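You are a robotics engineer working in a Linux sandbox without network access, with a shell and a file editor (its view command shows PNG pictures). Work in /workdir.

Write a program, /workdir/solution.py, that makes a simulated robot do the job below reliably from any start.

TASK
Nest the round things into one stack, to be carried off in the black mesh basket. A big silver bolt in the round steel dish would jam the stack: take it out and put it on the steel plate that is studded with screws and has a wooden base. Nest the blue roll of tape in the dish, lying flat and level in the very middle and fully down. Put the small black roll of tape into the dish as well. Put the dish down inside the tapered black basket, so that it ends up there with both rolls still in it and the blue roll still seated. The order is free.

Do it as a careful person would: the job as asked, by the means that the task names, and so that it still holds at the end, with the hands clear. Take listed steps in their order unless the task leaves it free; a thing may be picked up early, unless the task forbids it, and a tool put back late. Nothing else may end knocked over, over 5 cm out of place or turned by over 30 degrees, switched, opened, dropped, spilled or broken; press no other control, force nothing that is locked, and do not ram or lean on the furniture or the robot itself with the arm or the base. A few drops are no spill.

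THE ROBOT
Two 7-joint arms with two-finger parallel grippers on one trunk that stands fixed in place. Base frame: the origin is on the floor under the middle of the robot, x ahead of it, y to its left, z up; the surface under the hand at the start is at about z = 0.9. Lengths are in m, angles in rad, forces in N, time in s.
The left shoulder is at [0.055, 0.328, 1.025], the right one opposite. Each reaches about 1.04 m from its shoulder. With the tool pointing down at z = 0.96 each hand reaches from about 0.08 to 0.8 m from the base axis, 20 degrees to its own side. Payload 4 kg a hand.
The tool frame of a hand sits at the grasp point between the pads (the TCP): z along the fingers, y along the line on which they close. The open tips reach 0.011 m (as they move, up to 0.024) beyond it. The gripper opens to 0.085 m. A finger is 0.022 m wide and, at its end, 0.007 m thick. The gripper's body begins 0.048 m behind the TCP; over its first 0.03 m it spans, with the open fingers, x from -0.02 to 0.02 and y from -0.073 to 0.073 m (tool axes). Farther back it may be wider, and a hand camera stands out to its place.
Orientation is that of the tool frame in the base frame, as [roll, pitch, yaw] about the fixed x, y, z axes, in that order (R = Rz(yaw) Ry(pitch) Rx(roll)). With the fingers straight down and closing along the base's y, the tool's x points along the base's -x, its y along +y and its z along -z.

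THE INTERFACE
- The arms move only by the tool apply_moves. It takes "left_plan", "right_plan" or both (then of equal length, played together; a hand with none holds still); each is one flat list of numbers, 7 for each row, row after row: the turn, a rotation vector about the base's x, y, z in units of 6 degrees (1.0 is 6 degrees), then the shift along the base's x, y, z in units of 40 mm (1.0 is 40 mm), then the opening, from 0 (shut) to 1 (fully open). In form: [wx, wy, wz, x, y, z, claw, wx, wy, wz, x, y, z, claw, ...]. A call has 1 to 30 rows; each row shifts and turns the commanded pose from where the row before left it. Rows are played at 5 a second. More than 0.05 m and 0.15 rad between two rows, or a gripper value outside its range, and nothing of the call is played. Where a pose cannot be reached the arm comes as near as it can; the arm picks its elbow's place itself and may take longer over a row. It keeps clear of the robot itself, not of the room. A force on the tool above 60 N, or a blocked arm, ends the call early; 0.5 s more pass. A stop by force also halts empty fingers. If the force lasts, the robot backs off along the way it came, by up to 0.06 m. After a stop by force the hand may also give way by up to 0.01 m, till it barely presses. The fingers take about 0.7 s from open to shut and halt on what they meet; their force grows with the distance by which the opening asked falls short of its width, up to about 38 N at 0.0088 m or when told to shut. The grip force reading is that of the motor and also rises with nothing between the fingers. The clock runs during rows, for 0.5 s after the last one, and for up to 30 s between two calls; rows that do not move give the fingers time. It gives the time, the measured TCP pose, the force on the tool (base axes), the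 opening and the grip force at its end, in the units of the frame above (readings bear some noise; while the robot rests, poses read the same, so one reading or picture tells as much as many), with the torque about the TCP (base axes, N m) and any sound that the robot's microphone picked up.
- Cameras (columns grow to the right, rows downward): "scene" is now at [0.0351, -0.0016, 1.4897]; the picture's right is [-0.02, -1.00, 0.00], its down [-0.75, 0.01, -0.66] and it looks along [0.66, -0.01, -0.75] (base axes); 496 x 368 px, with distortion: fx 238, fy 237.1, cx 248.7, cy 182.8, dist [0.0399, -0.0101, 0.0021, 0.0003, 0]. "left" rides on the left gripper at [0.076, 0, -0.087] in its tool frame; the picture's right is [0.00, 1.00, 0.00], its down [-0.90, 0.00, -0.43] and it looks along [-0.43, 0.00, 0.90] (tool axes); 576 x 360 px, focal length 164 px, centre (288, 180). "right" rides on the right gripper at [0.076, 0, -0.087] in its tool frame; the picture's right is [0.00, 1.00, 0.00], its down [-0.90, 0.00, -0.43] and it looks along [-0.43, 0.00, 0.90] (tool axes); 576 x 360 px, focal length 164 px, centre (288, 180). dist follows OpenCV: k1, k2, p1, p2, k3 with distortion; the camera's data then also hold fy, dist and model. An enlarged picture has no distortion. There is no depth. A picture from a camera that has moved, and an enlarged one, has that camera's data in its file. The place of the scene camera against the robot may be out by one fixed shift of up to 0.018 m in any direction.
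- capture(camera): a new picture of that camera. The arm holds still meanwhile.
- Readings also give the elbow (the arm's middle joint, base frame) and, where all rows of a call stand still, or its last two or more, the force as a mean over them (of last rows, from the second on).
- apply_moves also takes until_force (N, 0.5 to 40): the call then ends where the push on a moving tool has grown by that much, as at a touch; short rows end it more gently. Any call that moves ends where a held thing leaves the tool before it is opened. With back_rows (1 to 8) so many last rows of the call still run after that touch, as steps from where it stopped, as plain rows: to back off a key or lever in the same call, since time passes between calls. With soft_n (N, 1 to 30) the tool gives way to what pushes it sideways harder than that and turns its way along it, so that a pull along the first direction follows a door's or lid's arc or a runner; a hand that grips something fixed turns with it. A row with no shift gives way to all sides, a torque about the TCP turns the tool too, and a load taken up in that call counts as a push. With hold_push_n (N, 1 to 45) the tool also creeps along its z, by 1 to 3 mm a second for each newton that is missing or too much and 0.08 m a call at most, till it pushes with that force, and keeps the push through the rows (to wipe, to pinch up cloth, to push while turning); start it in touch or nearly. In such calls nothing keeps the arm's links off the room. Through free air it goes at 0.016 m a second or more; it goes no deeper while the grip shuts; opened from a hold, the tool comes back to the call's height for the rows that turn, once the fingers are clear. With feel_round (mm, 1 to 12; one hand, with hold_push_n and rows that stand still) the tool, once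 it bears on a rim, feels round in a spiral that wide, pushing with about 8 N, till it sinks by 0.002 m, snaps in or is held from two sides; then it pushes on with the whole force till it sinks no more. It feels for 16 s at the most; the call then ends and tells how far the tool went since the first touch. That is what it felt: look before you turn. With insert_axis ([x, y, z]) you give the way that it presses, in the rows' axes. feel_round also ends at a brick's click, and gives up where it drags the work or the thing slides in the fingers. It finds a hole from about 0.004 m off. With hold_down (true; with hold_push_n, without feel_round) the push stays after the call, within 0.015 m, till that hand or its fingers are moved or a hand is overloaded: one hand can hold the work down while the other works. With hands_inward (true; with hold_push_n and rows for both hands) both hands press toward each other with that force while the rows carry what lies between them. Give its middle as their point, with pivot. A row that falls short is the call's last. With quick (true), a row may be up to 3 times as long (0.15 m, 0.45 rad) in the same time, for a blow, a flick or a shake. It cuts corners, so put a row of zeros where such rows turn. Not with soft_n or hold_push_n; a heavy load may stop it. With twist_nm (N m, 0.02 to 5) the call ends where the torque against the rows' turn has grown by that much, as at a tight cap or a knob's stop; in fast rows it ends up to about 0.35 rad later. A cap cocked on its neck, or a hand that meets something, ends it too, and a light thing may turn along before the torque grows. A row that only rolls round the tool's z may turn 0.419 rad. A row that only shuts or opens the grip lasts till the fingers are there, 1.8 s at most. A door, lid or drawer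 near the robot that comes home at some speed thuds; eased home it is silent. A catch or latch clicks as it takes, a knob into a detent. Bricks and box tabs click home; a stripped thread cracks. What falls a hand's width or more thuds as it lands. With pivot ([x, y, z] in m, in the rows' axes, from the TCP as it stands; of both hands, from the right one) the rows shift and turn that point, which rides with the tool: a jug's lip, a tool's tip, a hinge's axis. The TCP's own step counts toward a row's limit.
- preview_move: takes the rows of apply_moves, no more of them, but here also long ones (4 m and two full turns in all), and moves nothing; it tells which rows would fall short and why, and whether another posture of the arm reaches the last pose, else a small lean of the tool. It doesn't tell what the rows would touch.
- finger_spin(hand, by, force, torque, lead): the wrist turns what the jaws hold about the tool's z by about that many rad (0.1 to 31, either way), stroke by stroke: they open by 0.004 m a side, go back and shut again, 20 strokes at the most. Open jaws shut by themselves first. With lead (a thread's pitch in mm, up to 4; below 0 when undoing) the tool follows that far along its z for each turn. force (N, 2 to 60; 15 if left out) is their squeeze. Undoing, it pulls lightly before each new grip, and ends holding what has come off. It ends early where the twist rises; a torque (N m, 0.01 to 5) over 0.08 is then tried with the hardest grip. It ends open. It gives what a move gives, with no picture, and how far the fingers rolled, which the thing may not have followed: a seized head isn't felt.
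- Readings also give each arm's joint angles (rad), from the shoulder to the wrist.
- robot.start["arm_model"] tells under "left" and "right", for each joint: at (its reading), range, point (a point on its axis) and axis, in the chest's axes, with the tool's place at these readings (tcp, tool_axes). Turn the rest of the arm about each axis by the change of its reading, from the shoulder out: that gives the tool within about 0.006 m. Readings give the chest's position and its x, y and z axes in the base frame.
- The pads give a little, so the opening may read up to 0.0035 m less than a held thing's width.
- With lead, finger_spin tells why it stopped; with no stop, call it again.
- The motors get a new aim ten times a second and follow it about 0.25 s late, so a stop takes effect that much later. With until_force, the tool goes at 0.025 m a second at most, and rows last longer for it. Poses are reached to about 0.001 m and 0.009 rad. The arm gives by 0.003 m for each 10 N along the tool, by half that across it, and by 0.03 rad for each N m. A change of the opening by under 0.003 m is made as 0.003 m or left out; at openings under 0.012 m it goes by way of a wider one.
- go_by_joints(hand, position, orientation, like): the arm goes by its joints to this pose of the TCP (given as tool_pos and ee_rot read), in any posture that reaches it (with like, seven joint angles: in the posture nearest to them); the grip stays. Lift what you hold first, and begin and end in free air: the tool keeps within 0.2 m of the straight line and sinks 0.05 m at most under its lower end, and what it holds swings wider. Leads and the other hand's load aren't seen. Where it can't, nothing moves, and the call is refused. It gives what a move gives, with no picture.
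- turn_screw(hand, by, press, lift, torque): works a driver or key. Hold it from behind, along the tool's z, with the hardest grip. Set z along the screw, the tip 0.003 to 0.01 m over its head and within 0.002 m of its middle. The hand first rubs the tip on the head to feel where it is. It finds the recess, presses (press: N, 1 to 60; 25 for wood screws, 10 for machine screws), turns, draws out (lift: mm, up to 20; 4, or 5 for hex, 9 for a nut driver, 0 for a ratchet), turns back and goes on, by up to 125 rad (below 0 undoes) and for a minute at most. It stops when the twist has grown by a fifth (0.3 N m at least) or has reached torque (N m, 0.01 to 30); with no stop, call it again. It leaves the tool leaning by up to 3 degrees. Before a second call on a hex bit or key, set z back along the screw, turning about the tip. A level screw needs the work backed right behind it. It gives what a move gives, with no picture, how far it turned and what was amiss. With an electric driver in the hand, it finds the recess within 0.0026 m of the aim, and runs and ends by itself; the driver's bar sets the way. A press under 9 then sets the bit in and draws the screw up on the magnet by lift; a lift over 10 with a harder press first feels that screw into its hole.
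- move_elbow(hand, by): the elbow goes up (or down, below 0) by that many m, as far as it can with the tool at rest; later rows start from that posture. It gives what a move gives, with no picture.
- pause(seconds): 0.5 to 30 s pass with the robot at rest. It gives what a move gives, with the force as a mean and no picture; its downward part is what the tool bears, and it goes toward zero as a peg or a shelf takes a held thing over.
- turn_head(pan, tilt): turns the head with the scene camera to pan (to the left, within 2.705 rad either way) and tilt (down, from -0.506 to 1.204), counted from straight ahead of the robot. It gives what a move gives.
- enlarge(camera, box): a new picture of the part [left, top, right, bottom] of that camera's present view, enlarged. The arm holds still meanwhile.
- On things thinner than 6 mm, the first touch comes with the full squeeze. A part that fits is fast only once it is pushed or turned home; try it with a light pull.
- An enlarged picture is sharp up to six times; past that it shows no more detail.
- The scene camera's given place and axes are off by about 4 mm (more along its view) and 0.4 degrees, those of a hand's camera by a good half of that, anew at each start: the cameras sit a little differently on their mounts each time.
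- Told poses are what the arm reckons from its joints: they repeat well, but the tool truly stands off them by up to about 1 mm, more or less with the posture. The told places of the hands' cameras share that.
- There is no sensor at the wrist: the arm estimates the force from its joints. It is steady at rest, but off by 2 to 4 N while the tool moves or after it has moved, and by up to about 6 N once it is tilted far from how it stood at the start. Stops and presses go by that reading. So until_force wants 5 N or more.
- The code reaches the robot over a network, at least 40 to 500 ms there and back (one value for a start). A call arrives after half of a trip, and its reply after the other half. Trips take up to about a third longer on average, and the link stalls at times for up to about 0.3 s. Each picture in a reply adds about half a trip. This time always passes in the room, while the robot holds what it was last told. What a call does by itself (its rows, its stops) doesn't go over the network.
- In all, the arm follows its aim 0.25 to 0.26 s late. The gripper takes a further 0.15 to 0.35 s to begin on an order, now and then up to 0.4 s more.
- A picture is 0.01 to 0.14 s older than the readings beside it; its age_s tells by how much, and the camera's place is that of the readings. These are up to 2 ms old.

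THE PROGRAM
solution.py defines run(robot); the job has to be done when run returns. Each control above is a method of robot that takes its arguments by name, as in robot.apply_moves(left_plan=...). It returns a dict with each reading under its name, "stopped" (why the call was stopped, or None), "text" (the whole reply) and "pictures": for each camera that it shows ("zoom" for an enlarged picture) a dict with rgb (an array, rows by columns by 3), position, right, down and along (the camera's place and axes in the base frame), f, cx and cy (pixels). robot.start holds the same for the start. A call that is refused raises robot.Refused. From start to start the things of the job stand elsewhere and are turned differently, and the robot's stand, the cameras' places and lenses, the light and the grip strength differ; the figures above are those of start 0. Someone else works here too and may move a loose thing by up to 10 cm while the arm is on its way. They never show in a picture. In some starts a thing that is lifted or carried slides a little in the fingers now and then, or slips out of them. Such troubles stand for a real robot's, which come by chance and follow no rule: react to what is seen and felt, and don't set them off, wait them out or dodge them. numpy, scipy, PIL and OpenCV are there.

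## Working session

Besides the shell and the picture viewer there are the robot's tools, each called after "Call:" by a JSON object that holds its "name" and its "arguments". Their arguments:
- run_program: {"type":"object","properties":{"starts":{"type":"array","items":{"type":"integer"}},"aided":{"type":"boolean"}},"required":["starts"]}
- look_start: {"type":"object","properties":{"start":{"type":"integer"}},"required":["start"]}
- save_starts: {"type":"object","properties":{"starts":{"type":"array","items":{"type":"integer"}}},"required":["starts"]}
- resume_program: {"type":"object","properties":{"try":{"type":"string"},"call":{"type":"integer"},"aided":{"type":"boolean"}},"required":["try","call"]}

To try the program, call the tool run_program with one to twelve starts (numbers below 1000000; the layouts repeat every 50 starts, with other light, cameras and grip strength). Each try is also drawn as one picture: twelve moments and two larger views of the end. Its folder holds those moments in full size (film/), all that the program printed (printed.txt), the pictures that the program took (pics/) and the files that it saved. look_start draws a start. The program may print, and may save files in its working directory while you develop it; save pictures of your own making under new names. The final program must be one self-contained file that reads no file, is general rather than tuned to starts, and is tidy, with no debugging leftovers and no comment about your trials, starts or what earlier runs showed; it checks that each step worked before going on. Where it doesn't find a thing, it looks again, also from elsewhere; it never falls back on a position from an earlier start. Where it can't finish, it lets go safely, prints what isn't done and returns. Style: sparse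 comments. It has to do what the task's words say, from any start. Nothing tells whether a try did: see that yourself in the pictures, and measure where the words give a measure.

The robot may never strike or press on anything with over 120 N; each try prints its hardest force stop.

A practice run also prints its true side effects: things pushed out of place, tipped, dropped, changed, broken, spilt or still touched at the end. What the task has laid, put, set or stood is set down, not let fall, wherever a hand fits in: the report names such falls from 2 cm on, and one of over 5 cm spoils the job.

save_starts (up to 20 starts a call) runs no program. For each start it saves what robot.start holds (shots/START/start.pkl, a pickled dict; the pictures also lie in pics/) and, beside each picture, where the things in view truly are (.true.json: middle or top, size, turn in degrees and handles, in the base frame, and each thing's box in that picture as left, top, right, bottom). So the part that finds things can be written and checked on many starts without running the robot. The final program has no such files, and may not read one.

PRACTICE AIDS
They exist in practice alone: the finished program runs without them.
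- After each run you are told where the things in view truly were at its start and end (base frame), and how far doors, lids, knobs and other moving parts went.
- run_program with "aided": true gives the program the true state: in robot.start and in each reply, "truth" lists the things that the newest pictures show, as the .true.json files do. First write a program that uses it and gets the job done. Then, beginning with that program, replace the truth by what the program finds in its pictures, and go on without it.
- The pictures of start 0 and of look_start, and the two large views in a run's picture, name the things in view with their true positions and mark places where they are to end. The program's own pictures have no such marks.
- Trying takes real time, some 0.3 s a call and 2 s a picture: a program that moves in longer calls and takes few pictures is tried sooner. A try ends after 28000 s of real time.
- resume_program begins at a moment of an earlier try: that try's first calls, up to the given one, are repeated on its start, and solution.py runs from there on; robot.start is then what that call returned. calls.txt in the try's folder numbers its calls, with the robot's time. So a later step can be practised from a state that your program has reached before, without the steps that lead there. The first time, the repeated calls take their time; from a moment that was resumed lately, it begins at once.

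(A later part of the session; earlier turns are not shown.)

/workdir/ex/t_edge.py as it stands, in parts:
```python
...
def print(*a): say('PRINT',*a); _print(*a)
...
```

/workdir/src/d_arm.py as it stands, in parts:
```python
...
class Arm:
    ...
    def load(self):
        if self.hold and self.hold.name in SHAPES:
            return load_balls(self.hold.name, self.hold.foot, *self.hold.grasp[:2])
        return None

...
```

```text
truly, at the end (base frame, m): ten millimetre bolt middle [0.351, 0.052, 0.939], turned 105.0 degrees; steel test plate middle [0.348, 0.058, 0.916], turned 106.0 degrees; masking tape middle [0.643, -0.311, 0.93], turned -39.0 degrees; steel parts dish middle [0.642, -0.312, 0.925], turned -29.0 degrees; insulating tape middle [0.644, -0.31, 0.927], turned -153.0 degrees; waste paper basket middle [0.646, -0.308, 1.045], turned 2.0 degrees; hex bit middle [0.476, -0.189, 0.925], turned 90.0 degrees; socket adaptor middle [0.476, -0.167, 0.925], turned 90.0 degrees; star bit middle [0.453, -0.178, 0.925], turned 90.0 degrees; gauge spindle middle [0.39, 0.359, 0.937], turned to 0.0 degrees (shut 0.0, open 122.0); red peak hand middle [0.384, 0.352, 0.932], turned to 0.0 degrees (shut 0.0, open 124.0); torque gauge middle [0.39, 0.36, 0.915], turned 90.0 degrees; purple case lid middle [0.383, -0.328, 0.909], turned to 190.6 degrees (shut 0.0, open 191.0); clear bit cover middle [0.449, -0.121, 0.919], turned to 200.0 degrees (shut 0.0, open 200.0); screwdriver set case middle [0.385, -0.226, 0.919], turned 90.0 degrees; ten millimetre nut middle [0.6, 0.465, 0.904], turned 90.0 degrees
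truly, parts that move: gauge spindle turns from 0 (shut) to 122 (open) degrees: 0 at the start, 0 to 0 on the way, 0 at the end; red peak hand turns from 0 (shut) to 124 (open) degrees: 0 at the start, 0 to 0 on the way, 0 at the end; purple case lid turns from 0 (shut) to 191 (open) degrees: 190.6 at the start, 190.6 to 190.6 on the way, 190.6 at the end; magnetic bit holder turns from 0 (shut) to 360 (open) degrees: -0 at the start, -0 to -0 on the way, -0 at the end; ratchet collar turns from -24 (shut) to 24 (open) degrees: -0 at the start, -0 to -0 on the way, -0 at the end; clear bit cover turns from 0 (shut) to 200 (open) degrees: 200 at the start, 200 to 200 on the way, 200 at the end
Setback: the right arm was stopped: stopped in row 6 (right hand): the held thing left the tool; the commanded pose is now the measured one
Setback: the left arm was stopped: stopped in row 10 (left hand): the held thing left the tool; the commanded pose is now the measured one
Done.

start 805323: the program ran to its end; ended at 408 s after 163 calls; force stops 0; side effects: none; picture: runs/041_start805323/film.png
truly, at the start (base frame, m): ten millimetre bolt middle [0.63, 0.09, 0.923], turned 90.0 degrees; steel test plate middle [0.236, 0.201, 0.916], turned 34.0 degrees; masking tape middle [0.72, 0.307, 0.912], turned -179.0 degrees; steel parts dish middle [0.63, 0.09, 0.921], turned 90.0 degrees; insulating tape middle [0.863, -0.064, 0.909], turned 100.0 degrees; waste paper basket middle [0.63, -0.2, 1.045], turned 90.0 degrees; gauge spindle middle [0.34, 0.409, 0.937], turned to 0.0 degrees (shut 0.0, open 122.0); red peak hand middle [0.334, 0.402, 0.932], turned to 0.0 degrees (shut 0.0, open 124.0); torque gauge middle [0.34, 0.41, 0.915], turned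 90.0 degrees; purple case lid middle [0.333, -0.278, 0.909], turned to 190.6 degrees (shut 0.0, open 191.0); big hex bolt middle [0.271, 0.256, 0.928], turned 34.0 degrees; shaft clip middle [0.298, -0.206, 0.925], slid to -0.0 (shut 0.0, open 0.002); hex socket screw middle [0.289, 0.203, 0.928], turned 34.0 degrees; extension bar middle [0.273, -0.195, 0.932], turned -90.0 degrees; back cover screw middle [0.272, -0.502, 0.941], turned 90.0 degrees; ribbed cross-head bit middle [0.38, -0.161, 0.925], turned 90.0 degrees
truly, at the end (base frame, m): ten millimetre bolt middle [0.243, 0.202, 0.939], turned -147.0 degrees; steel test plate middle [0.236, 0.201, 0.916], turned 34.0 degrees; masking tape middle [0.626, -0.213, 0.93], turned 69.0 degrees; steel parts dish middle [0.625, -0.212, 0.925], turned -18.0 degrees; insulating tape middle [0.626, -0.213, 0.927], turned 93.0 degrees; waste paper basket middle [0.629, -0.21, 1.045], turned 90.0 degrees; front cover screw middle [0.328, -0.598, 0.941], turned 90.0 degrees; box cover plate middle [0.3, -0.55, 0.941], turned 90.0 degrees; die-cast box middle [0.3, -0.55, 0.92], turned 90.0 degrees; gauge spindle middle [0.34, 0.409, 0.937], turned to 0.0 degrees (shut 0.0, open 122.0); sheared bolt head middle [0.47, 0.515, 0.905], turned 105.0 degrees; red peak hand middle [0.334, 0.402, 0.932], turned to 0.0 degrees (shut 0.0, open 124.0); torque gauge middle [0.34, 0.41, 0.915], turned 90.0 degrees; ten millimetre nut middle [0.55, 0.515, 0.904], turned 90.0 degrees; ten millimetre washer middle [0.58, 0.565, 0.901], turned 115.0 degrees; ratchet screwdriver middle [0.173, -0.369, 0.916], turned -3.0 degrees
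truly, parts that move: gauge spindle turns from 0 (shut) to 122 (open) degrees: 0 at the start, 0 to 0 on the way, 0 at the end; red peak hand turns from 0 (shut) to 124 (open) degrees: 0 at the start, 0 to 0 on the way, 0 at the end; purple case lid turns from 0 (shut) to 191 (open) degrees: 190.6 at the start, 190.6 to 190.6 on the way, 190.6 at the end; shaft clip slides from 0 (shut) to 2 (open) mm: -0 at the start, -0 to -0 on the way, -0 at the end; clear bit cover turns from 0 (shut) to 200 (open) degrees: 200 at the start, 200 to 200 on the way, 200 at the end; ratchet collar turns from -24 (shut) to 24 (open) degrees: -0 at the start, -0 to -0 on the way, -0 at the end; magnetic bit holder turns from 0 (shut) to 360 (open) degrees: -0 at the start, -0 to -0 on the way, -0 at the end
Done.

start 844398: the program ran to its end; ended at 375 s after 172 calls; force stops 0; side effects: none; picture: runs/041_start844398/film.png
truly, at the start (base frame, m): ten millimetre bolt middle [0.63, 0.09, 0.923], turned 90.0 degrees; steel test plate middle [0.28, 0.207, 0.916], turned 95.0 degrees; masking tape middle [0.811, 0.36, 0.912], turned -144.0 degrees; steel parts dish middle [0.63, 0.09, 0.921], turned 90.0 degrees; insulating tape middle [0.775, 0.18, 0.909], turned 120.0 degrees; waste paper basket middle [0.632, -0.276, 1.045], turned 164.0 degrees; gauge spindle middle [0.34, 0.409, 0.937], turned to 0.0 degrees (shut 0.0, open 122.0); red peak hand middle [0.334, 0.402, 0.932], turned to 0.0 degrees (shut 0.0, open 124.0); hex socket screw middle [0.304, 0.254, 0.928], turned 95.0 degrees; torque gauge middle [0.34, 0.41, 0.915], turned 90.0 degrees; purple case lid middle [0.333, -0.278, 0.909], turned to 190.6 degrees (shut 0.0, open 191.0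); star screw middle [0.306, 0.225, 0.928], turned 95.0 degrees; big hex bolt middle [0.248, 0.264, 0.928], turned 95.0 degrees; slotted screw middle [0.309, 0.195, 0.928], turned 95.0 degrees; extension bar middle [0.273, -0.195, 0.932], turned -90.0 degrees; middle hex bolt middle [0.254, 0.205, 0.928], turned 95.0 degrees
truly, at the end (base frame, m): ten millimetre bolt middle [0.28, 0.2, 0.939], turned 94.0 degrees; steel test plate middle [0.28, 0.207, 0.916], turned 95.0 degrees; masking tape middle [0.626, -0.286, 0.93], turned 107.0 degrees; steel parts dish middle [0.626, -0.285, 0.925], turned -29.0 degrees; insulating tape middle [0.626, -0.286, 0.927], turned 61.0 degrees; waste paper basket middle [0.629, -0.284, 1.045], turned 164.0 degrees; box cover plate middle [0.3, -0.55, 0.941], turned 90.0 degrees; back cover screw middle [0.272, -0.502, 0.941], turned 90.0 degrees; die-cast box middle [0.3, -0.55, 0.92], turned 90.0 degrees; gauge spindle middle [0.34, 0.409, 0.937], turned to 0.0 degrees (shut 0.0, open 122.0); red peak hand middle [0.334, 0.402, 0.932], turned to 0.0 degrees (shut 0.0, open 124.0); sheared bolt head middle [0.47, 0.515, 0.905], turned 105.0 degrees; torque gauge middle [0.34, 0.41, 0.915], turned 90.0 degrees; ten millimetre nut middle [0.55, 0.515, 0.904], turned 90.0 degrees; ten millimetre washer middle [0.58, 0.565, 0.901], turned 115.0 degrees; ratchet screwdriver middle [0.173, -0.369, 0.916], turned -3.0 degrees
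truly, parts that move: gauge spindle turns from 0 (shut) to 122 (open) degrees: 0 at the start, 0 to 0 on the way, 0 at the end; red peak hand turns from 0 (shut) to 124 (open) degrees: 0 at the start, 0 to 0 on the way, 0 at the end; purple case lid turns from 0 (shut) to 191 (open) degrees: 190.6 at the start, 190.6 to 190.6 on the way, 190.6 at the end; clear bit cover turns from 0 (shut) to 200 (open) degrees: 200 at the start, 200 to 200 on the way, 200 at the end; ratchet collar turns from -24 (shut) to 24 (open) degrees: -0 at the start, -0 to -0 on the way, -0 at the end; magnetic bit holder turns from 0 (shut) to 360 (open) degrees: -0 at the start, -0 to -0 on the way, -0 at the end
Done.

start 168664: the program ran to its end; ended at 399 s after 166 calls; force stops 0; side effects: none; picture: runs/041_start168664/film.png
truly, at the start (base frame, m): ten millimetre bolt middle [0.63, 0.09, 0.923], turned 90.0 degrees; steel test plate middle [0.255, 0.073, 0.916], turned 173.0 degrees; masking tape middle [0.835, 0.338, 0.912], turned 33.0 degrees; steel parts dish middle [0.63, 0.09, 0.921], turned 90.0 degrees; insulating tape middle [0.837, 0.177, 0.909], turned -150.0 degrees; waste paper basket middle [0.635, -0.175, 1.045], turned 3.0 degrees; gauge spindle middle [0.34, 0.409, 0.937], turned to 0.0 degrees (shut 0.0, open 122.0); red peak hand middle [0.334, 0.402, 0.932], turned to 0.0 degrees (shut 0.0, open 124.0); torque gauge middle [0.34, 0.41, 0.915], turned 90.0 degrees; purple case lid middle [0.333, -0.278, 0.909], turned to 190.6 degrees (shut 0.0, open 191.0); extension bar middle [0.273, -0.195, 0.932], turned -90.0 degrees; back cover screw middle [0.272, -0.502, 0.941], turned 90.0 degrees; ribbed cross-head bit middle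 [0.38, -0.161, 0.925], turned 90.0 degrees; screwdriver set case middle [0.335, -0.176, 0.919], turned 90.0 degrees; bar clip middle [0.247, -0.188, 0.932], slid to -0.0 (shut 0.0, open 0.002); seven millimetre socket middle [0.298, -0.167, 0.923], turned 79.0 degrees
truly, at the end (base frame, m): ten millimetre bolt middle [0.262, 0.071, 0.939], turned 172.0 degrees; steel test plate middle [0.255, 0.073, 0.916], turned 173.0 degrees; masking tape middle [0.629, -0.183, 0.93], turned -88.0 degrees; steel parts dish middle [0.629, -0.184, 0.925], turned -16.0 degrees; insulating tape middle [0.631, -0.181, 0.927], turned -166.0 degrees; waste paper basket middle [0.634, -0.179, 1.045], turned 4.0 degrees; box cover plate middle [0.3, -0.55, 0.941], turned 90.0 degrees; die-cast box middle [0.3, -0.55, 0.92], turned 90.0 degrees; gauge spindle middle [0.34, 0.409, 0.937], turned to 0.0 degrees (shut 0.0, open 122.0); red peak hand middle [0.334, 0.402, 0.932], turned to 0.0 degrees (shut 0.0, open 124.0); sheared bolt head middle [0.47, 0.515, 0.905], turned 105.0 degrees; torque gauge middle [0.34, 0.41, 0.915], turned 90.0 degrees; ratchet screwdriver middle [0.173, -0.369, 0.916], turned -3.0 degrees; purple case lid middle [0.333, -0.278, 0.909], turned to 190.6 degrees (shut 0.0, open 191.0); yellow rag middle [0.47, -0.81, 0.903], its own corners [[0.615, -0.915, 0.902], [0.58, -0.678, 0.904], [0.327, -0.707, 0.901], [0.359, -0.951, 0.903]], 95% lying open; ratchet collar middle [0.177, -0.308, 0.917], turned to -0.0 degrees (shut -24.0, open 24.0)
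truly, parts that move: gauge spindle turns from 0 (shut) to 122 (open) degrees: 0 at the start, 0 to 0 on the way, 0 at the end; red peak hand turns from 0 (shut) to 124 (open) degrees: 0 at the start, 0 to 0 on the way, 0 at the end; purple case lid turns from 0 (shut) to 191 (open) degrees: 190.6 at the start, 190.6 to 190.6 on the way, 190.6 at the end; bar clip slides from 0 (shut) to 2 (open) mm: -0 at the start, -0 to -0 on the way, -0 at the end; clear bit cover turns from 0 (shut) to 200 (open) degrees: 200 at the start, 200 to 200 on the way, 200 at the end; ratchet collar turns from -24 (shut) to 24 (open) degrees: -0 at the start, -0 to -0 on the way, -0 at the end; magnetic bit holder turns from 0 (shut) to 360 (open) degrees: -0 at the start, -0 to -0 on the way, -0 at the end
Done.

start 802417: the program ran to its end; ended at 408 s after 183 calls; force stops 0; side effects: none; picture: runs/041_start802417/film.png
truly, at the start (base frame, m): ten millimetre bolt middle [0.63, 0.14, 0.923], turned 90.0 degrees; steel test plate middle [0.388, 0.261, 0.916], turned -84.0 degrees; masking tape middle [0.814, 0.405, 0.912], turned -160.0 degrees; steel parts dish middle [0.63, 0.14, 0.921], turned 90.0 degrees; insulating tape middle [0.81, 0.064, 0.909], turned 103.0 degrees; waste paper basket middle [0.63, -0.15, 1.045], turned 90.0 degrees; gauge spindle middle [0.34, 0.459, 0.937], turned to 0.0 degrees (shut 0.0, open 122.0); red peak hand middle [0.334, 0.452, 0.932], turned to 0.0 degrees (shut 0.0, open 124.0); hex socket screw middle [0.365, 0.213, 0.928], turned -84.0 degrees; back cover screw middle [0.272, -0.452, 0.941], turned 90.0 degrees; big hex bolt middle [0.42, 0.204, 0.928], turned -84.0 degrees; purple case lid middle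 [0.333, -0.228, 0.909], turned to 190.6 degrees (shut 0.0, open 191.0); torque gauge middle [0.34, 0.46, 0.915], turned 90.0 degrees; box cover plate middle [0.3, -0.5, 0.941], turned 90.0 degrees; die-cast box middle [0.3, -0.5, 0.92], turned 90.0 degrees; shaft clip middle [0.298, -0.156, 0.925], slid to -0.0 (shut 0.0, open 0.002)
truly, at the end (base frame, m): ten millimetre bolt middle [0.39, 0.253, 0.939], turned 95.0 degrees; steel test plate middle [0.388, 0.261, 0.916], turned -84.0 degrees; masking tape middle [0.628, -0.159, 0.93], turned 53.0 degrees; steel parts dish middle [0.628, -0.159, 0.925], turned -15.0 degrees; insulating tape middle [0.628, -0.159, 0.927], turned 123.0 degrees; waste paper basket middle [0.63, -0.158, 1.045], turned 90.0 degrees; slotted screw middle [0.359, 0.273, 0.928], turned -84.0 degrees; ribbed cross-head screw middle [0.356, 0.303, 0.928], turned -84.0 degrees; star screw middle [0.362, 0.243, 0.928], turned -84.0 degrees; hex socket screw middle [0.365, 0.213, 0.928], turned -84.0 degrees; middle hex bolt middle [0.414, 0.264, 0.928], turned -84.0 degrees; small hex bolt middle [0.408, 0.323, 0.927], turned -84.0 degrees; box cover plate middle [0.3, -0.5, 0.941], turned 90.0 degrees; big hex bolt middle [0.42, 0.204, 0.928], turned -84.0 degrees; die-cast box middle [0.3, -0.5, 0.92], turned 90.0 degrees; red peak hand middle [0.334, 0.452, 0.932], turned to 0.0 degrees (shut 0.0, open 124.0)
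truly, parts that move: gauge spindle turns from 0 (shut) to 122 (open) degrees: 0 at the start, 0 to 0 on the way, 0 at the end; red peak hand turns from 0 (shut) to 124 (open) degrees: 0 at the start, 0 to 0 on the way, 0 at the end; purple case lid turns from 0 (shut) to 191 (open) degrees: 190.6 at the start, 190.6 to 190.6 on the way, 190.6 at the end; shaft clip slides from 0 (shut) to 2 (open) mm: -0 at the start, -0 to -0 on the way, -0 at the end; clear bit cover turns from 0 (shut) to 200 (open) degrees: 200 at the start, 200 to 200 on the way, 200 at the end; ratchet collar turns from -24 (shut) to 24 (open) degrees: -0 at the start, -0 to -0 on the way, -0 at the end
Done.

start 584226: the program ran to its end; ended at 433 s after 164 calls; force stops 0; side effects: none; picture: runs/041_start584226/film.png
truly, at the start (base frame, m): ten millimetre bolt middle [0.63, 0.09, 0.923], turned 90.0 degrees; steel test plate middle [0.238, 0.202, 0.916], turned 169.0 degrees; masking tape middle [0.846, 0.388, 0.912], turned -7.0 degrees; steel parts dish middle [0.63, 0.09, 0.921], turned 90.0 degrees; insulating tape middle [0.845, 0.158, 0.909], turned 149.0 degrees; waste paper basket middle [0.633, -0.274, 1.045], turned -3.0 degrees; gauge spindle middle [0.34, 0.409, 0.937], turned to 0.0 degrees (shut 0.0, open 122.0); red peak hand middle [0.334, 0.402, 0.932], turned to 0.0 degrees (shut 0.0, open 124.0); torque gauge middle [0.34, 0.41, 0.915], turned 90.0 degrees; purple case lid middle [0.333, -0.278, 0.909], turned to 190.6 degrees (shut 0.0, open 191.0); cross-head screw middle [0.317, 0.215, 0.928], turned 169.0 degrees; ribbed cross-head screw middle [0.288, 0.221, 0.928], turned 169.0 degrees; slotted screw middle [0.258, 0.227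, 0.928], turned 169.0 degrees; extension bar middle [0.273, -0.195, 0.932], turned -90.0 degrees; star screw middle [0.229, 0.232, 0.928], turned 169.0 degrees; back cover screw middle [0.272, -0.502, 0.941], turned 90.0 degrees
truly, at the end (base frame, m): ten millimetre bolt middle [0.243, 0.201, 0.939], turned 167.0 degrees; steel test plate middle [0.238, 0.202, 0.916], turned 169.0 degrees; masking tape middle [0.625, -0.285, 0.93], turned -144.0 degrees; steel parts dish middle [0.625, -0.284, 0.925], turned -29.0 degrees; insulating tape middle [0.626, -0.284, 0.927], turned 92.0 degrees; waste paper basket middle [0.63, -0.281, 1.045], turned -3.0 degrees; gauge spindle middle [0.34, 0.409, 0.937], turned to 0.0 degrees (shut 0.0, open 122.0); red peak hand middle [0.334, 0.402, 0.932], turned to 0.0 degrees (shut 0.0, open 124.0); sheared bolt head middle [0.47, 0.515, 0.905], turned 105.0 degrees; torque gauge middle [0.34, 0.41, 0.915], turned 90.0 degrees; hex bit middle [0.426, -0.139, 0.925], turned 90.0 degrees; socket adaptor middle [0.426, -0.117, 0.925], turned 90.0 degrees; star bit middle [0.403, -0.128, 0.925], turned 90.0 degrees; ten millimetre nut middle [0.55, 0.515, 0.904], turned 90.0 degrees; ribbed cross-head bit middle [0.38, -0.161, 0.925], turned 90.0 degrees; ten millimetre washer middle [0.58, 0.565, 0.901], turned 115.0 degrees
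truly, parts that move: gauge spindle turns from 0 (shut) to 122 (open) degrees: 0 at the start, 0 to 0 on the way, 0 at the end; red peak hand turns from 0 (shut) to 124 (open) degrees: 0 at the start, 0 to 0 on the way, 0 at the end; purple case lid turns from 0 (shut) to 191 (open) degrees: 190.6 at the start, 190.6 to 190.6 on the way, 190.6 at the end; bar clip slides from 0 (shut) to 2 (open) mm: -0 at the start, -0 to -0 on the way, -0 at the end; clear bit cover turns from 0 (shut) to 200 (open) degrees: 200 at the start, 200 to 200 on the way, 200 at the end; ratchet collar turns from -24 (shut) to 24 (open) degrees: -0 at the start, -0 to -0 on the way, -0 at the end; magnetic bit holder turns from 0 (shut) to 360 (open) degrees: -0 at the start, -0 to -0 on the way, -0 at the end
Done.

start 869116: the program ran to its end; ended at 441 s after 170 calls; force stops 0; side effects: none; picture: runs/041_start869116/film.png
truly, at the start (base frame, m): ten millimetre bolt middle [0.63, 0.09, 0.923], turned 90.0 degrees; steel test plate middle [0.227, 0.151, 0.916], turned -63.0 degrees; masking tape middle [0.825, 0.145, 0.912], turned 54.0 degrees; steel parts dish middle [0.63, 0.09, 0.921], turned 90.0 degrees; insulating tape middle [0.82, -0.105, 0.909], turned -96.0 degrees; waste paper basket middle [0.628, -0.156, 1.045], turned -175.0 degrees; gauge spindle middle [0.34, 0.409, 0.937], turned to 0.0 degrees (shut 0.0, open 122.0); red peak hand middle [0.334, 0.402, 0.932], turned to 0.0 degrees (shut 0.0, open 124.0); torque gauge middle [0.34, 0.41, 0.915], turned 90.0 degrees; purple case lid middle [0.333, -0.278, 0.909], turned to 190.6 degrees (shut 0.0, open 191.0); extension bar middle [0.273, -0.195, 0.932], turned -90.0 degrees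; back cover screw middle [0.272, -0.502, 0.941], turned 90.0 degrees; ribbed cross-head bit middle [0.38, -0.161, 0.925], turned 90.0 degrees; screwdriver set case middle [0.335, -0.176, 0.919], turned 90.0 degrees; small hex bolt middle [0.223, 0.216, 0.927], turned -63.0 degrees; seven millimetre socket middle [0.298, -0.167, 0.923], turned 79.0 degrees
truly, at the end (base frame, m): ten millimetre bolt middle [0.224, 0.152, 0.939], turned -63.0 degrees; steel test plate middle [0.227, 0.151, 0.916], turned -63.0 degrees; masking tape middle [0.588, -0.109, 0.93], turned -27.0 degrees; steel parts dish middle [0.587, -0.108, 0.925], turned 9.0 degrees; insulating tape middle [0.588, -0.109, 0.927], turned -133.0 degrees; waste paper basket middle [0.59, -0.106, 1.045], turned -176.0 degrees; front cover screw middle [0.328, -0.598, 0.941], turned 90.0 degrees; box cover plate middle [0.3, -0.55, 0.941], turned 90.0 degrees; back cover screw middle [0.272, -0.502, 0.941], turned 90.0 degrees; die-cast box middle [0.3, -0.55, 0.92], turned 90.0 degrees; gauge spindle middle [0.34, 0.409, 0.937], turned to 0.0 degrees (shut 0.0, open 122.0); red peak hand middle [0.334, 0.402, 0.932], turned to 0.0 degrees (shut 0.0, open 124.0); sheared bolt head middle [0.47, 0.515, 0.905], turned 105.0 degrees; torque gauge middle [0.34, 0.41, 0.915], turned 90.0 degrees; ten millimetre nut middle [0.55, 0.515, 0.904], turned 90.0 degrees; ten millimetre washer middle [0.58, 0.565, 0.901], turned 115.0 degrees
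truly, parts that move: gauge spindle turns from 0 (shut) to 122 (open) degrees: 0 at the start, 0 to 0 on the way, 0 at the end; red peak hand turns from 0 (shut) to 124 (open) degrees: 0 at the start, 0 to 0 on the way, 0 at the end; purple case lid turns from 0 (shut) to 191 (open) degrees: 190.6 at the start, 190.6 to 190.6 on the way, 190.6 at the end; clear bit cover turns from 0 (shut) to 200 (open) degrees: 200 at the start, 200 to 200 on the way, 200 at the end; ratchet collar turns from -24 (shut) to 24 (open) degrees: -0 at the start, -0 to -0 on the way, -0 at the end; magnetic bit holder turns from 0 (shut) to 360 (open) degrees: -0 at the start, -0 to -0 on the way, -0 at the end
Done.

start 40706: the program ran to its end; ended at 1457 s after 925 calls; force stops 0; side effects: bolt tipped; picture: runs/041_start40706/film.png
truly, at the start (base frame, m): ten millimetre bolt middle [0.63, 0.09, 0.923], turned 90.0 degrees; steel test plate middle [0.272, 0.132, 0.916], turned 176.0 degrees; masking tape middle [0.651, 0.292, 0.912], turned -43.0 degrees; steel parts dish middle [0.63, 0.09, 0.921], turned 90.0 degrees; insulating tape middle [0.816, -0.076, 0.909], turned -106.0 degrees; waste paper basket middle [0.637, -0.283, 1.045], turned -79.0 degrees; gauge spindle middle [0.34, 0.409, 0.937], turned to 0.0 degrees (shut 0.0, open 122.0); red peak hand middle [0.334, 0.402, 0.932], turned to 0.0 degrees (shut 0.0, open 124.0); torque gauge middle [0.34, 0.41, 0.915], turned 90.0 degrees; purple case lid middle [0.333, -0.278, 0.909], turned to 190.6 degrees (shut 0.0, open 191.0); extension bar middle [0.273, -0.195, 0.932], turned -90.0 degrees; cross-head screw middle [0.349, 0.155, 0.928], turned 176.0 degrees; back cover screw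 middle [0.272, -0.502, 0.941], turned 90.0 degrees; ribbed cross-head bit middle [0.38, -0.161, 0.925], turned 90.0 degrees; ribbed cross-head screw middle [0.319, 0.157, 0.928], turned 176.0 degrees; screwdriver set case middle [0.335, -0.176, 0.919], turned 90.0 degrees
truly, at the end (base frame, m): ten millimetre bolt middle [0.608, -0.389, 0.946], turned -58.0 degrees; steel test plate middle [0.272, 0.132, 0.916], turned 176.0 degrees; masking tape middle [0.621, -0.33, 0.934], turned 121.0 degrees; steel parts dish middle [0.616, -0.335, 0.925], turned -20.0 degrees; insulating tape middle [0.619, -0.329, 0.927], turned -43.0 degrees; waste paper basket middle [0.631, -0.308, 1.045], turned -78.0 degrees; front cover screw middle [0.328, -0.598, 0.941], turned 90.0 degrees; box cover plate middle [0.3, -0.55, 0.941], turned 90.0 degrees; die-cast box middle [0.3, -0.55, 0.92], turned 90.0 degrees; gauge spindle middle [0.34, 0.409, 0.937], turned to 0.1 degrees (shut 0.0, open 122.0); red peak hand middle [0.334, 0.402, 0.932], turned to 0.7 degrees (shut 0.0, open 124.0); sheared bolt head middle [0.47, 0.515, 0.905], turned 105.0 degrees; torque gauge middle [0.34, 0.41, 0.915], turned 90.0 degrees; ten millimetre nut middle [0.55, 0.515, 0.904], turned 90.0 degrees; ten millimetre washer middle [0.58, 0.565, 0.901], turned 115.0 degrees; ratchet screwdriver middle [0.173, -0.369, 0.916], turned -3.0 degrees
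truly, parts that move: gauge spindle turns from 0 (shut) to 122 (open) degrees: 0 at the start, 0 to 0.7 on the way, 0.1 at the end; red peak hand turns from 0 (shut) to 124 (open) degrees: 0 at the start, 0 to 0.7 on the way, 0.7 at the end; purple case lid turns from 0 (shut) to 191 (open) degrees: 190.6 at the start, 190.6 to 190.6 on the way, 190.6 at the end; clear bit cover turns from 0 (shut) to 200 (open) degrees: 200 at the start, 200 to 200 on the way, 200 at the end; ratchet collar turns from -24 (shut) to 24 (open) degrees: -0 at the start, -0 to -0 on the way, -0 at the end; magnetic bit holder turns from 0 (shut) to 360 (open) degrees: -0 at the start, -0 to -0 on the way, -0 at the end
Setback: the left arm was stopped: stopped in row 5 (left hand): the held thing left the tool; the commanded pose is now the measured one
Setback: the fingers did not get hold of the bolt
Setback: the fingers did not get hold of the bolt
Setback: the fingers did not get hold of the bolt
Setback: the fingers did not get hold of the bolt
Setback: the fingers did not get hold of the bolt
Setback: the fingers did not get hold of the bolt
Setback: the fingers did not get hold of the bolt
Setback: the fingers did not get hold of the bolt
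Setback: the fingers did not get hold of the bolt
Setback: the left arm was stopped: stopped in row 14 (left hand): the held thing left the tool; the commanded pose is now the measured one
Setback: the right arm was stopped: stopped in row 14 (right hand): the held thing left the tool; the commanded pose is now the measured one
Setback: the left arm was stopped: stopped in row 5 (left hand): the held thing left the tool; the commanded pose is now the measured one
Setback: the blue roll did not go down into the dish
Setback: the blue roll did not go down into the dish
Setback: the right arm was stopped: stopped in row 13 (right hand): the held thing left the tool; the commanded pose is now the measured one
Setback: the blue roll is not in the middle of the dish
Setback: the blue roll is not in the middle of the dish
Setback: the blue roll is not in the middle of the dish
Setback: the blue roll is not in the middle of the dish
Setback: the fingers did not get hold of the bolt
Setback: the bolt does not stay put
Setback: the fingers did not get hold of the bolt
Setback: the fingers did not get hold of the bolt
Setback: the fingers did not get hold of the bolt
Setback: the bolt does not stay put
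Setback: the fingers did not get hold of the bolt
Setback: the bolt does not stay put
Setback: the bolt does not stay put
Setback: the fingers did not get hold of the bolt
Not done: the bolt is not on the steel plate
Not done: the blue roll is not seated in the middle of the dish

start 403115: the program ran to its end; ended at 411 s after 192 calls; force stops 0; side effects: none; picture: runs/041_start403115/film.png
truly, at the start (base frame, m): ten millimetre bolt middle [0.68, 0.09, 0.923], turned 90.0 degrees; steel test plate middle [0.25, 0.086, 0.916], turned 91.0 degrees; masking tape middle [0.889, 0.026, 0.912], turned -157.0 degrees; steel parts dish middle [0.68, 0.09, 0.921], turned 90.0 degrees; insulating tape middle [0.874, -0.222, 0.909], turned 111.0 degrees; waste paper basket middle [0.68, -0.2, 1.045], turned 90.0 degrees; gauge spindle middle [0.39, 0.409, 0.937], turned to 0.0 degrees (shut 0.0, open 122.0); red peak hand middle [0.384, 0.402, 0.932], turned to 0.0 degrees (shut 0.0, open 124.0); torque gauge middle [0.39, 0.41, 0.915], turned 90.0 degrees; purple case lid middle [0.383, -0.278, 0.909], turned to 190.6 degrees (shut 0.0, open 191.0); extension bar middle [0.323, -0.195, 0.932], turned -90.0 degrees; back cover screw middle [0.322, -0.502, 0.941], turned 90.0 degrees; ratchet collar middle [0.227, -0.308, 0.917], turned to -0.0 degrees (shut -24.0, open 24.0); ratchet screwdriver middle [0.223, -0.369, 0.916], turned -3.0 degrees; magnetic bit holder middle [0.229, -0.261, 0.919], turned to -0.0 degrees (shut 0.0, open 360.0); seven millimetre socket middle [0.348, -0.167, 0.923], turned 79.0 degrees
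truly, at the end (base frame, m): ten millimetre bolt middle [0.249, 0.081, 0.939], turned 91.0 degrees; steel test plate middle [0.25, 0.086, 0.916], turned 91.0 degrees; masking tape middle [0.676, -0.21, 0.93], turned 110.0 degrees; steel parts dish middle [0.675, -0.211, 0.925], turned -19.0 degrees; insulating tape middle [0.677, -0.21, 0.927], turned 69.0 degrees; waste paper basket middle [0.68, -0.206, 1.045], turned 90.0 degrees; box cover plate middle [0.35, -0.55, 0.941], turned 90.0 degrees; front cover screw middle [0.378, -0.598, 0.941], turned 90.0 degrees; die-cast box middle [0.35, -0.55, 0.92], turned 90.0 degrees; gauge spindle middle [0.39, 0.409, 0.937], turned to 0.0 degrees (shut 0.0, open 122.0); red peak hand middle [0.384, 0.402, 0.932], turned to 0.0 degrees (shut 0.0, open 124.0); torque gauge middle [0.39, 0.41, 0.915], turned 90.0 degrees; sheared bolt head middle [0.52, 0.515, 0.905], turned 105.0 degrees; ratchet screwdriver middle [0.223, -0.369, 0.916], turned -3.0 degrees; ten millimetre nut middle [0.6, 0.515, 0.904], turned 90.0 degrees; ten millimetre washer middle [0.63, 0.565, 0.901], turned 115.0 degrees
truly, parts that move: gauge spindle turns from 0 (shut) to 122 (open) degrees: 0 at the start, 0 to 0 on the way, 0 at the end; red peak hand turns from 0 (shut) to 124 (open) degrees: 0 at the start, 0 to 0 on the way, 0 at the end; purple case lid turns from 0 (shut) to 191 (open) degrees: 190.6 at the start, 190.6 to 190.6 on the way, 190.6 at the end; ratchet collar turns from -24 (shut) to 24 (open) degrees: -0 at the start, -0 to -0 on the way, -0 at the end; magnetic bit holder turns from 0 (shut) to 360 (open) degrees: -0 at the start, -0 to -0 on the way, -0 at the end; clear bit cover turns from 0 (shut) to 200 (open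) degrees: 200 at the start, 200 to 200 on the way, 200 at the end
Setback: the right arm was stopped: stopped in row 7 (right hand): the held thing left the tool; the commanded pose is now the measured one
Done.
```

```bash
cd /workdir; cmp solution.py final_v3.py && echo same; ls runs/041_start40706 runs/041_start40706/film; ls runs/041_start40706/pics | wc -l; head -c 9000 runs/041_start40706/calls.txt | awk '{printf "%s %s %s|", $1,$2,substr($4,1,3)} NR%14==0{print ""}' | head -30
```

```text
same
runs/041_start40706:
calls.txt
film
film.png
pics
printed.txt
solution.py

runs/041_start40706/film:
00_0s.png
01_48s.png
02_96s.png
03_138s.png
04_222s.png
05_315s.png
06_493s.png
07_694s.png
08_862s.png
09_1010s.png
10_1252s.png
11_1457s.png
916
1 2.2 app|2 9.8 go_|3 9.9 enl|4 12.1 app|5 19.8 go_|6 19.8 enl|7 21.0 tur|8 21.1 enl|9 26.4 app|10 26.4 enl|11 31.5 app|12 31.5 enl|13 31.8 enl|14 32.1 enl|
15 32.2 enl|16 32.5 enl|17 32.7 enl|18 34.9 app|19 40.0 app|20 40.1 enl|21 40.3 enl|22 43.0 app|23 44.6 app|24 44.6 enl|25 44.8 enl|26 47.5 app|27 49.3 app|28 52.5 app|
29 54.1 app|30 55.7 pau|31 57.6 app|32 62.4 app|33 62.5 enl|34 62.7 enl|35 62.9 enl|36 67.8 app|37 67.8 enl|38 68.1 enl|39 68.4 enl|40 68.8 enl|41 69.1 enl|42 69.3 enl|
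43 69.6 enl|44 69.8 enl|45 70.1 enl|46 72.5 app|47 72.6 enl|48 72.8 enl|49 73.1 enl|50 73.3 enl|51 73.6 enl|52 73.9 enl|53 74.2 enl|54 74.4 enl|55 74.7 enl|56 78.0 app|
57 78.0 enl|58 78.3 enl|59 78.6 enl|60 78.8 enl|61 79.1 enl|62 79.4 enl|63 79.6 enl|64 79.9 enl|65 80.2 enl|66 83.4 app|67 83.5 enl|68 83.7 enl|69 84.0 enl|70 84.3 enl|
71 84.5 enl|72 84.8 enl|73 85.1 enl|74 85.3 enl|75 85.6 enl|76 90.1 app|77 90.1 enl|78 90.4 enl|79 90.7 enl|80 90.9 enl|81 91.2 enl|82 91.5 enl|83 91.7 enl|84 91.9 enl|
85 92.2 enl|86 95.9 app|87 95.9 enl|88 96.2 enl|89 96.5 enl|90 96.8 enl|91 97.1 enl|92 97.3 enl|93 97.6 enl|94 97.9 enl|95 98.1 enl|96 102.0 app|97 102.0 enl|98 102.3 enl|
99 102.5 enl|100 102.8 enl|101 103.1 enl|102 103.4 enl|103 103.7 enl|104 103.9 enl|105 104.2 enl|106 108.0 app|107 112.3 app|108 112.4 enl|109 112.6 enl|110 112.8 enl|111 113.1 enl|112 113.4 enl|
113 113.6 enl|114 113.9 enl|115 114.1 enl|116 114.4 enl|117 118.0 app|118 118.1 enl|119 118.3 enl|120 118.6 enl|121 118.8 enl|122 119.0 enl|123 119.3 enl|124 119.5 enl|125 119.8 enl|126 120.0 enl|
127 124.9 app|128 131.2 app|129 131.2 enl|130 131.5 enl|131 131.8 enl|132 132.1 enl|133 132.3 enl|134 132.6 enl|135 132.9 enl|136 133.2 enl|137 133.5 enl|138 137.8 app|139 137.8 enl|140 138.1 enl|
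141 138.4 enl|142 138.7 enl|143 138.9 enl|144 139.2 enl|145 139.5 enl|146 139.7 enl|147 140.0 enl|148 145.7 app|149 149.9 app|150 150.0 enl|151 150.2 enl|152 150.5 enl|153 150.8 enl|154 151.0 enl|
155 151.3 enl|156 151.6 enl|157 151.8 enl|158 152.1 enl|159 155.8 app|160 155.8 enl|161 156.1 enl|162 158.1 app|163 162.2 app|164 162.3 enl|165 162.6 enl|166 165.3 app|167 166.8 app|168 166.9 enl|
169 167.1 enl|170 169.0 app|171 172.3 app|172 175.0 app|173 175.0 enl|174 175.3 enl|175 175.5 enl|176 178.7 app|177 178.7 enl|178 179.0 enl|179 183.6 app|180 183.7 enl|181 183.9 enl|182 186.7 app|
183 188.3 app|184 188.3 enl|185 188.5 enl|186 190.3 app|187 191.9 app|188 195.3 app|189 197.9 app|190 197.9 enl|191 198.2 enl|192 198.3 enl|193 201.6 app|194 201.7 enl|195 201.9 enl|196 204.7 app|
197 207.2 app|198 207.3 enl|199 207.5 enl|200 210.3 app|201 210.3 enl|202 210.5 enl|203 212.2 app|204 213.8 app|205 215.8 app|206 219.0 app|207 221.6 app|208 221.7 enl|209 221.9 enl|210 222.1 enl|
211 225.4 app|212 225.4 enl|213 225.7 enl|214 228.0 app|215 232.2 app|216 232.3 enl|217 232.5 enl|218 235.0 app|219 236.6 app|220 236.6 enl|221 236.8 enl|222 238.6 app|223 240.2 app|224 243.4 app|
225 246.0 app|226 246.0 enl|227 246.3 enl|228 246.6 enl|229 249.8 app|230 249.8 enl|231 250.1 enl|232 252.7 app|233 255.3 app|234 255.3 enl|235 255.6 enl|236 258.3 app|237 258.3 enl|238 258.5 enl|
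239 260.2 app|240 262.2 app|241 265.4 app|242 268.0 app|243 268.1 enl|244 268.3 enl|245 268.5 enl|246 271.8 app|247 271.8 enl|248 272.1 enl|249 274.7 app|250 278.9 app|251 278.9 enl|252 279.2 enl|
253 281.9 app|254 282.0 enl|255 282.2 enl|256 283.9 app|257 285.4 app|258 288.6 app|259 291.2 app|260 291.3 enl|261 291.5 enl|262 291.7 enl|263 294.9 app|264 295.0 enl|265 295.2 enl|266 297.9 app|
267 300.5 app|268 300.5 enl|269 300.7 enl|270 303.5 app|271 303.5 enl|272 303.7 enl|273 305.5 app|274 307.5 app|275 310.7 app|276 313.3 app|277 315.4 go_|278 315.5 enl|279 315.8 enl|280 315.9 enl|
281 319.2 app|282 319.3 enl|283 319.5 enl|284 322.8 app|285 322.9 enl|286 323.1 enl|287 325.9 app|288 327.4 app|289 327.5 enl|290 327.7 enl|291 329.4 app|292 331.3 app|293 334.5 app|294 337.1 app|
295 337.2 enl|296 337.5 enl|297 337.7 enl|298 340.9 app|299 341.0 enl|300 341.2 enl|301 343.7 app|302 347.9 app|303 347.9 enl|304 348.2 enl|305 350.9 app|306 352.5 app|307 352.6 enl|308 352.8 enl|
309 354.6 app|310 356.1 app|311 357.7 app|312 360.9 app|313 363.5 app|314 363.5 enl|315 363.8 enl|316 364.0 enl|317 366.4 app|318 373.0 app|319 374.4 app|320 374.4 enl|321 377.1 app|322 377.1 enl|
323 379.8 app|324 381.4 app|325 384.5 app|326 390.8 app|327 390.8 enl|328 397.5 app|329 399.0 app|330 403.2 app|331 406.5 app|332 413.1 app|333 415.5 app|334 418.6 app|335 418.7 enl|336 418.8 enl|
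337 423.9 app|338 424.0 enl|339 424.2 enl|340 424.4 enl|341 427.5 app|342 431.9 app|343 431.9 enl|344 434.6 app|345 434.6 enl|346 437.3 app|347 439.1 app|348 442.2 app|349 445.4 app|350 448.6 app|
351 450.2 pau|352 452.7 app|353 458.0 app|354 458.0 enl|355 458.3 enl|356 458.4 enl|357 460.1 app|358 466.7 app|359 467.9 app|360 467.9 enl|361 470.3 app|362 470.4 enl|363 472.8 app|364 474.4 app|
365 477.5 app|366 481.1 app|367 482.7 pau|368 484.9 app|369 491.1 app|370 493.2 go_|371 493.3 enl|372 493.6 enl|373 493.7 enl|374 496.8 app|375 502.4 app|376 502.4 enl|377 505.1 app|378 506.7 app|
379 506.7 enl|380 509.3 app|381 510.9 app|382 514.1 app|383 515.6 app|384 517.1 pau|385 519.1 app|386 524.5 app|387 524.6 enl|388 524.8 enl|389 524.9 enl|390 528.0 app|391 533.6 app|392 533.6 enl|
393 536.3 app|394 536.3 enl|395 539.0 app|396 540.7 app|397 543.9 app|398 547.7 app|399 551.1 app|400 556.1 app|401 558.1 app|402 561.2 app|403 563.0 app|404 565.8 app|405 570.8 app|406 577.4 app|
407 578.5 app|408 578.6 enl|409 581.2 app|410 582.8 app|411 582.9 enl|412 585.3 app|413 586.9 app|414 590.0 app|415 595.6 app|416 595.6 enl|417 602.3 app|418 603.2 app|419 603.3 enl|420 604.9 app|
```

View /workdir/runs/041_start40706/film.png

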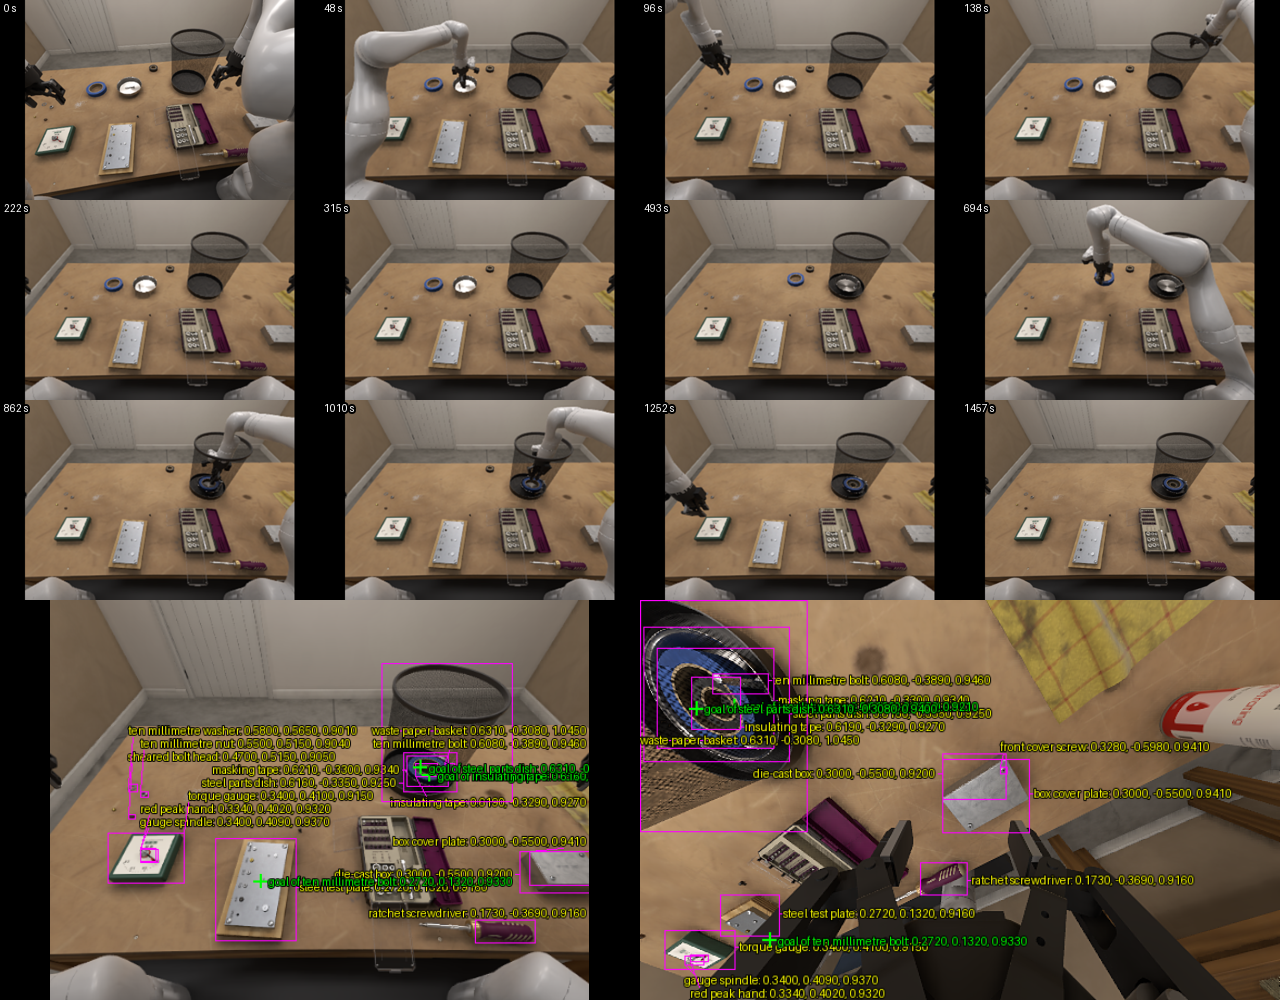

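```bash
cd /workdir; cat mont.py; ls runs/041_start40706/pics | grep png | head -150 | tr '\n' ' '; python3 - <<'E'
import json,glob
fs=sorted(glob.glob('/workdir/runs/041_start40706/pics/*_zoom.json'))
print(json.load(open(fs[12])))
E
```

```text
import sys,cv2,numpy as np
def mont(files,cols,out,scale=1.0,labels=None):
    ims=[cv2.imread(f) if isinstance(f,str) else f for f in files]
    h=max(i.shape[0] for i in ims); w=max(i.shape[1] for i in ims)
    rows=(len(ims)+cols-1)//cols
    M=np.zeros((rows*h,cols*w,3),np.uint8)
    for k,i in enumerate(ims):
        i=i.copy()
        if labels: cv2.putText(i,str(labels[k]),(3,14),0,0.5,(0,255,0),1)
        M[k//cols*h:k//cols*h+i.shape[0],k%cols*w:k%cols*w+i.shape[1]]=i
    if scale!=1: M=cv2.resize(M,None,fx=scale,fy=scale,interpolation=cv2.INTER_CUBIC if scale>1 else cv2.INTER_AREA)
    cv2.imwrite(out,M)
if __name__=='__main__':
    fs=sys.argv[4:]
    mont(fs,int(sys.argv[2]),sys.argv[1],float(sys.argv[3]),[f.split('/')[-1][:-4] if 'shots' not in f else f.split('/')[1] for f in fs])
000_left.png 000_right.png 000_scene.png 004_zoom.png 008_zoom.png 010_zoom.png 013_zoom.png 016_zoom.png 017_zoom.png 018_zoom.png 019_zoom.png 020_zoom.png 021_zoom.png 025_zoom.png 026_zoom.png 029_zoom.png 030_zoom.png 041_zoom.png 042_zoom.png 043_zoom.png 046_zoom.png 047_zoom.png 048_zoom.png 049_zoom.png 050_zoom.png 051_zoom.png 052_zoom.png 053_zoom.png 054_zoom.png 056_zoom.png 057_zoom.png 059_zoom.png 060_zoom.png 061_zoom.png 062_zoom.png 063_zoom.png 064_zoom.png 065_zoom.png 068_zoom.png 069_zoom.png 070_zoom.png 071_zoom.png 072_zoom.png 073_zoom.png 074_zoom.png 075_zoom.png 076_zoom.png 079_zoom.png 080_zoom.png 081_zoom.png 082_zoom.png 083_zoom.png 084_zoom.png 085_zoom.png 086_zoom.png 087_zoom.png 090_zoom.png 091_zoom.png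 092_zoom.png 093_zoom.png 094_zoom.png 095_zoom.png 096_zoom.png 097_zoom.png 098_zoom.png 101_zoom.png 102_zoom.png 103_zoom.png 104_zoom.png 105_zoom.png 106_zoom.png 107_zoom.png 108_zoom.png 109_zoom.png 112_zoom.png 113_zoom.png 114_zoom.png 115_zoom.png 116_zoom.png 117_zoom.png 118_zoom.png 119_zoom.png 120_zoom.png 124_zoom.png 125_zoom.png 126_zoom.png 127_zoom.png 128_zoom.png 129_zoom.png 130_zoom.png 132_zoom.png 133_zoom.png 135_zoom.png 136_zoom.png 137_zoom.png 138_zoom.png 139_zoom.png 140_zoom.png 141_zoom.png 142_zoom.png 143_zoom.png 148_zoom.png 149_zoom.png 150_zoom.png 151_zoom.png 152_zoom.png 153_zoom.png 154_zoom.png 155_zoom.png 156_zoom.png 158_zoom.png 159_zoom.png 161_zoom.png 162_zoom.png 163_zoom.png 164_zoom.png 165_zoom.png 166_zoom.png 167_zoom.png 171_zoom.png 172_zoom.png 173_zoom.png 174_zoom.png 175_zoom.png 176_zoom.png 177_zoom.png 178_zoom.png 179_zoom.png 182_zoom.png 183_zoom.png 186_zoom.png 187_zoom.png 191_zoom.png 192_zoom.png 197_zoom.png 198_zoom.png 199_zoom.png 201_zoom.png 202_zoom.png 204_zoom.png 205_zoom.png 209_zoom.png 210_zoom.png 216_zoom.png 217_zoom.png 218_zoom.png 220_zoom.png 221_zoom.png 224_zoom.png 225_zoom.png {'position': [0.6288, 0.0176, 1.0631], 'right': [-1.0, -0.0006, 0.0035], 'down': [0.0009, 0.9014, 0.4329], 'along': [-0.0035, 0.4329, -0.9014], 'f': 671.0, 'cx': 286.0, 'cy': 151.4, 'age_s': 0.044}
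```

```bash
cd /workdir; P=runs/041_start40706/pics; python3 mont.py v/a.png 3 0.75 $P/025_zoom.png $P/030_zoom.png $P/043_zoom.png $P/046_zoom.png $P/056_zoom.png $P/057_zoom.png $P/182_zoom.png $P/183_zoom.png $P/187_zoom.png $P/192_zoom.png $P/201_zoom.png $P/205_zoom.png
```

```text
(no output)
```

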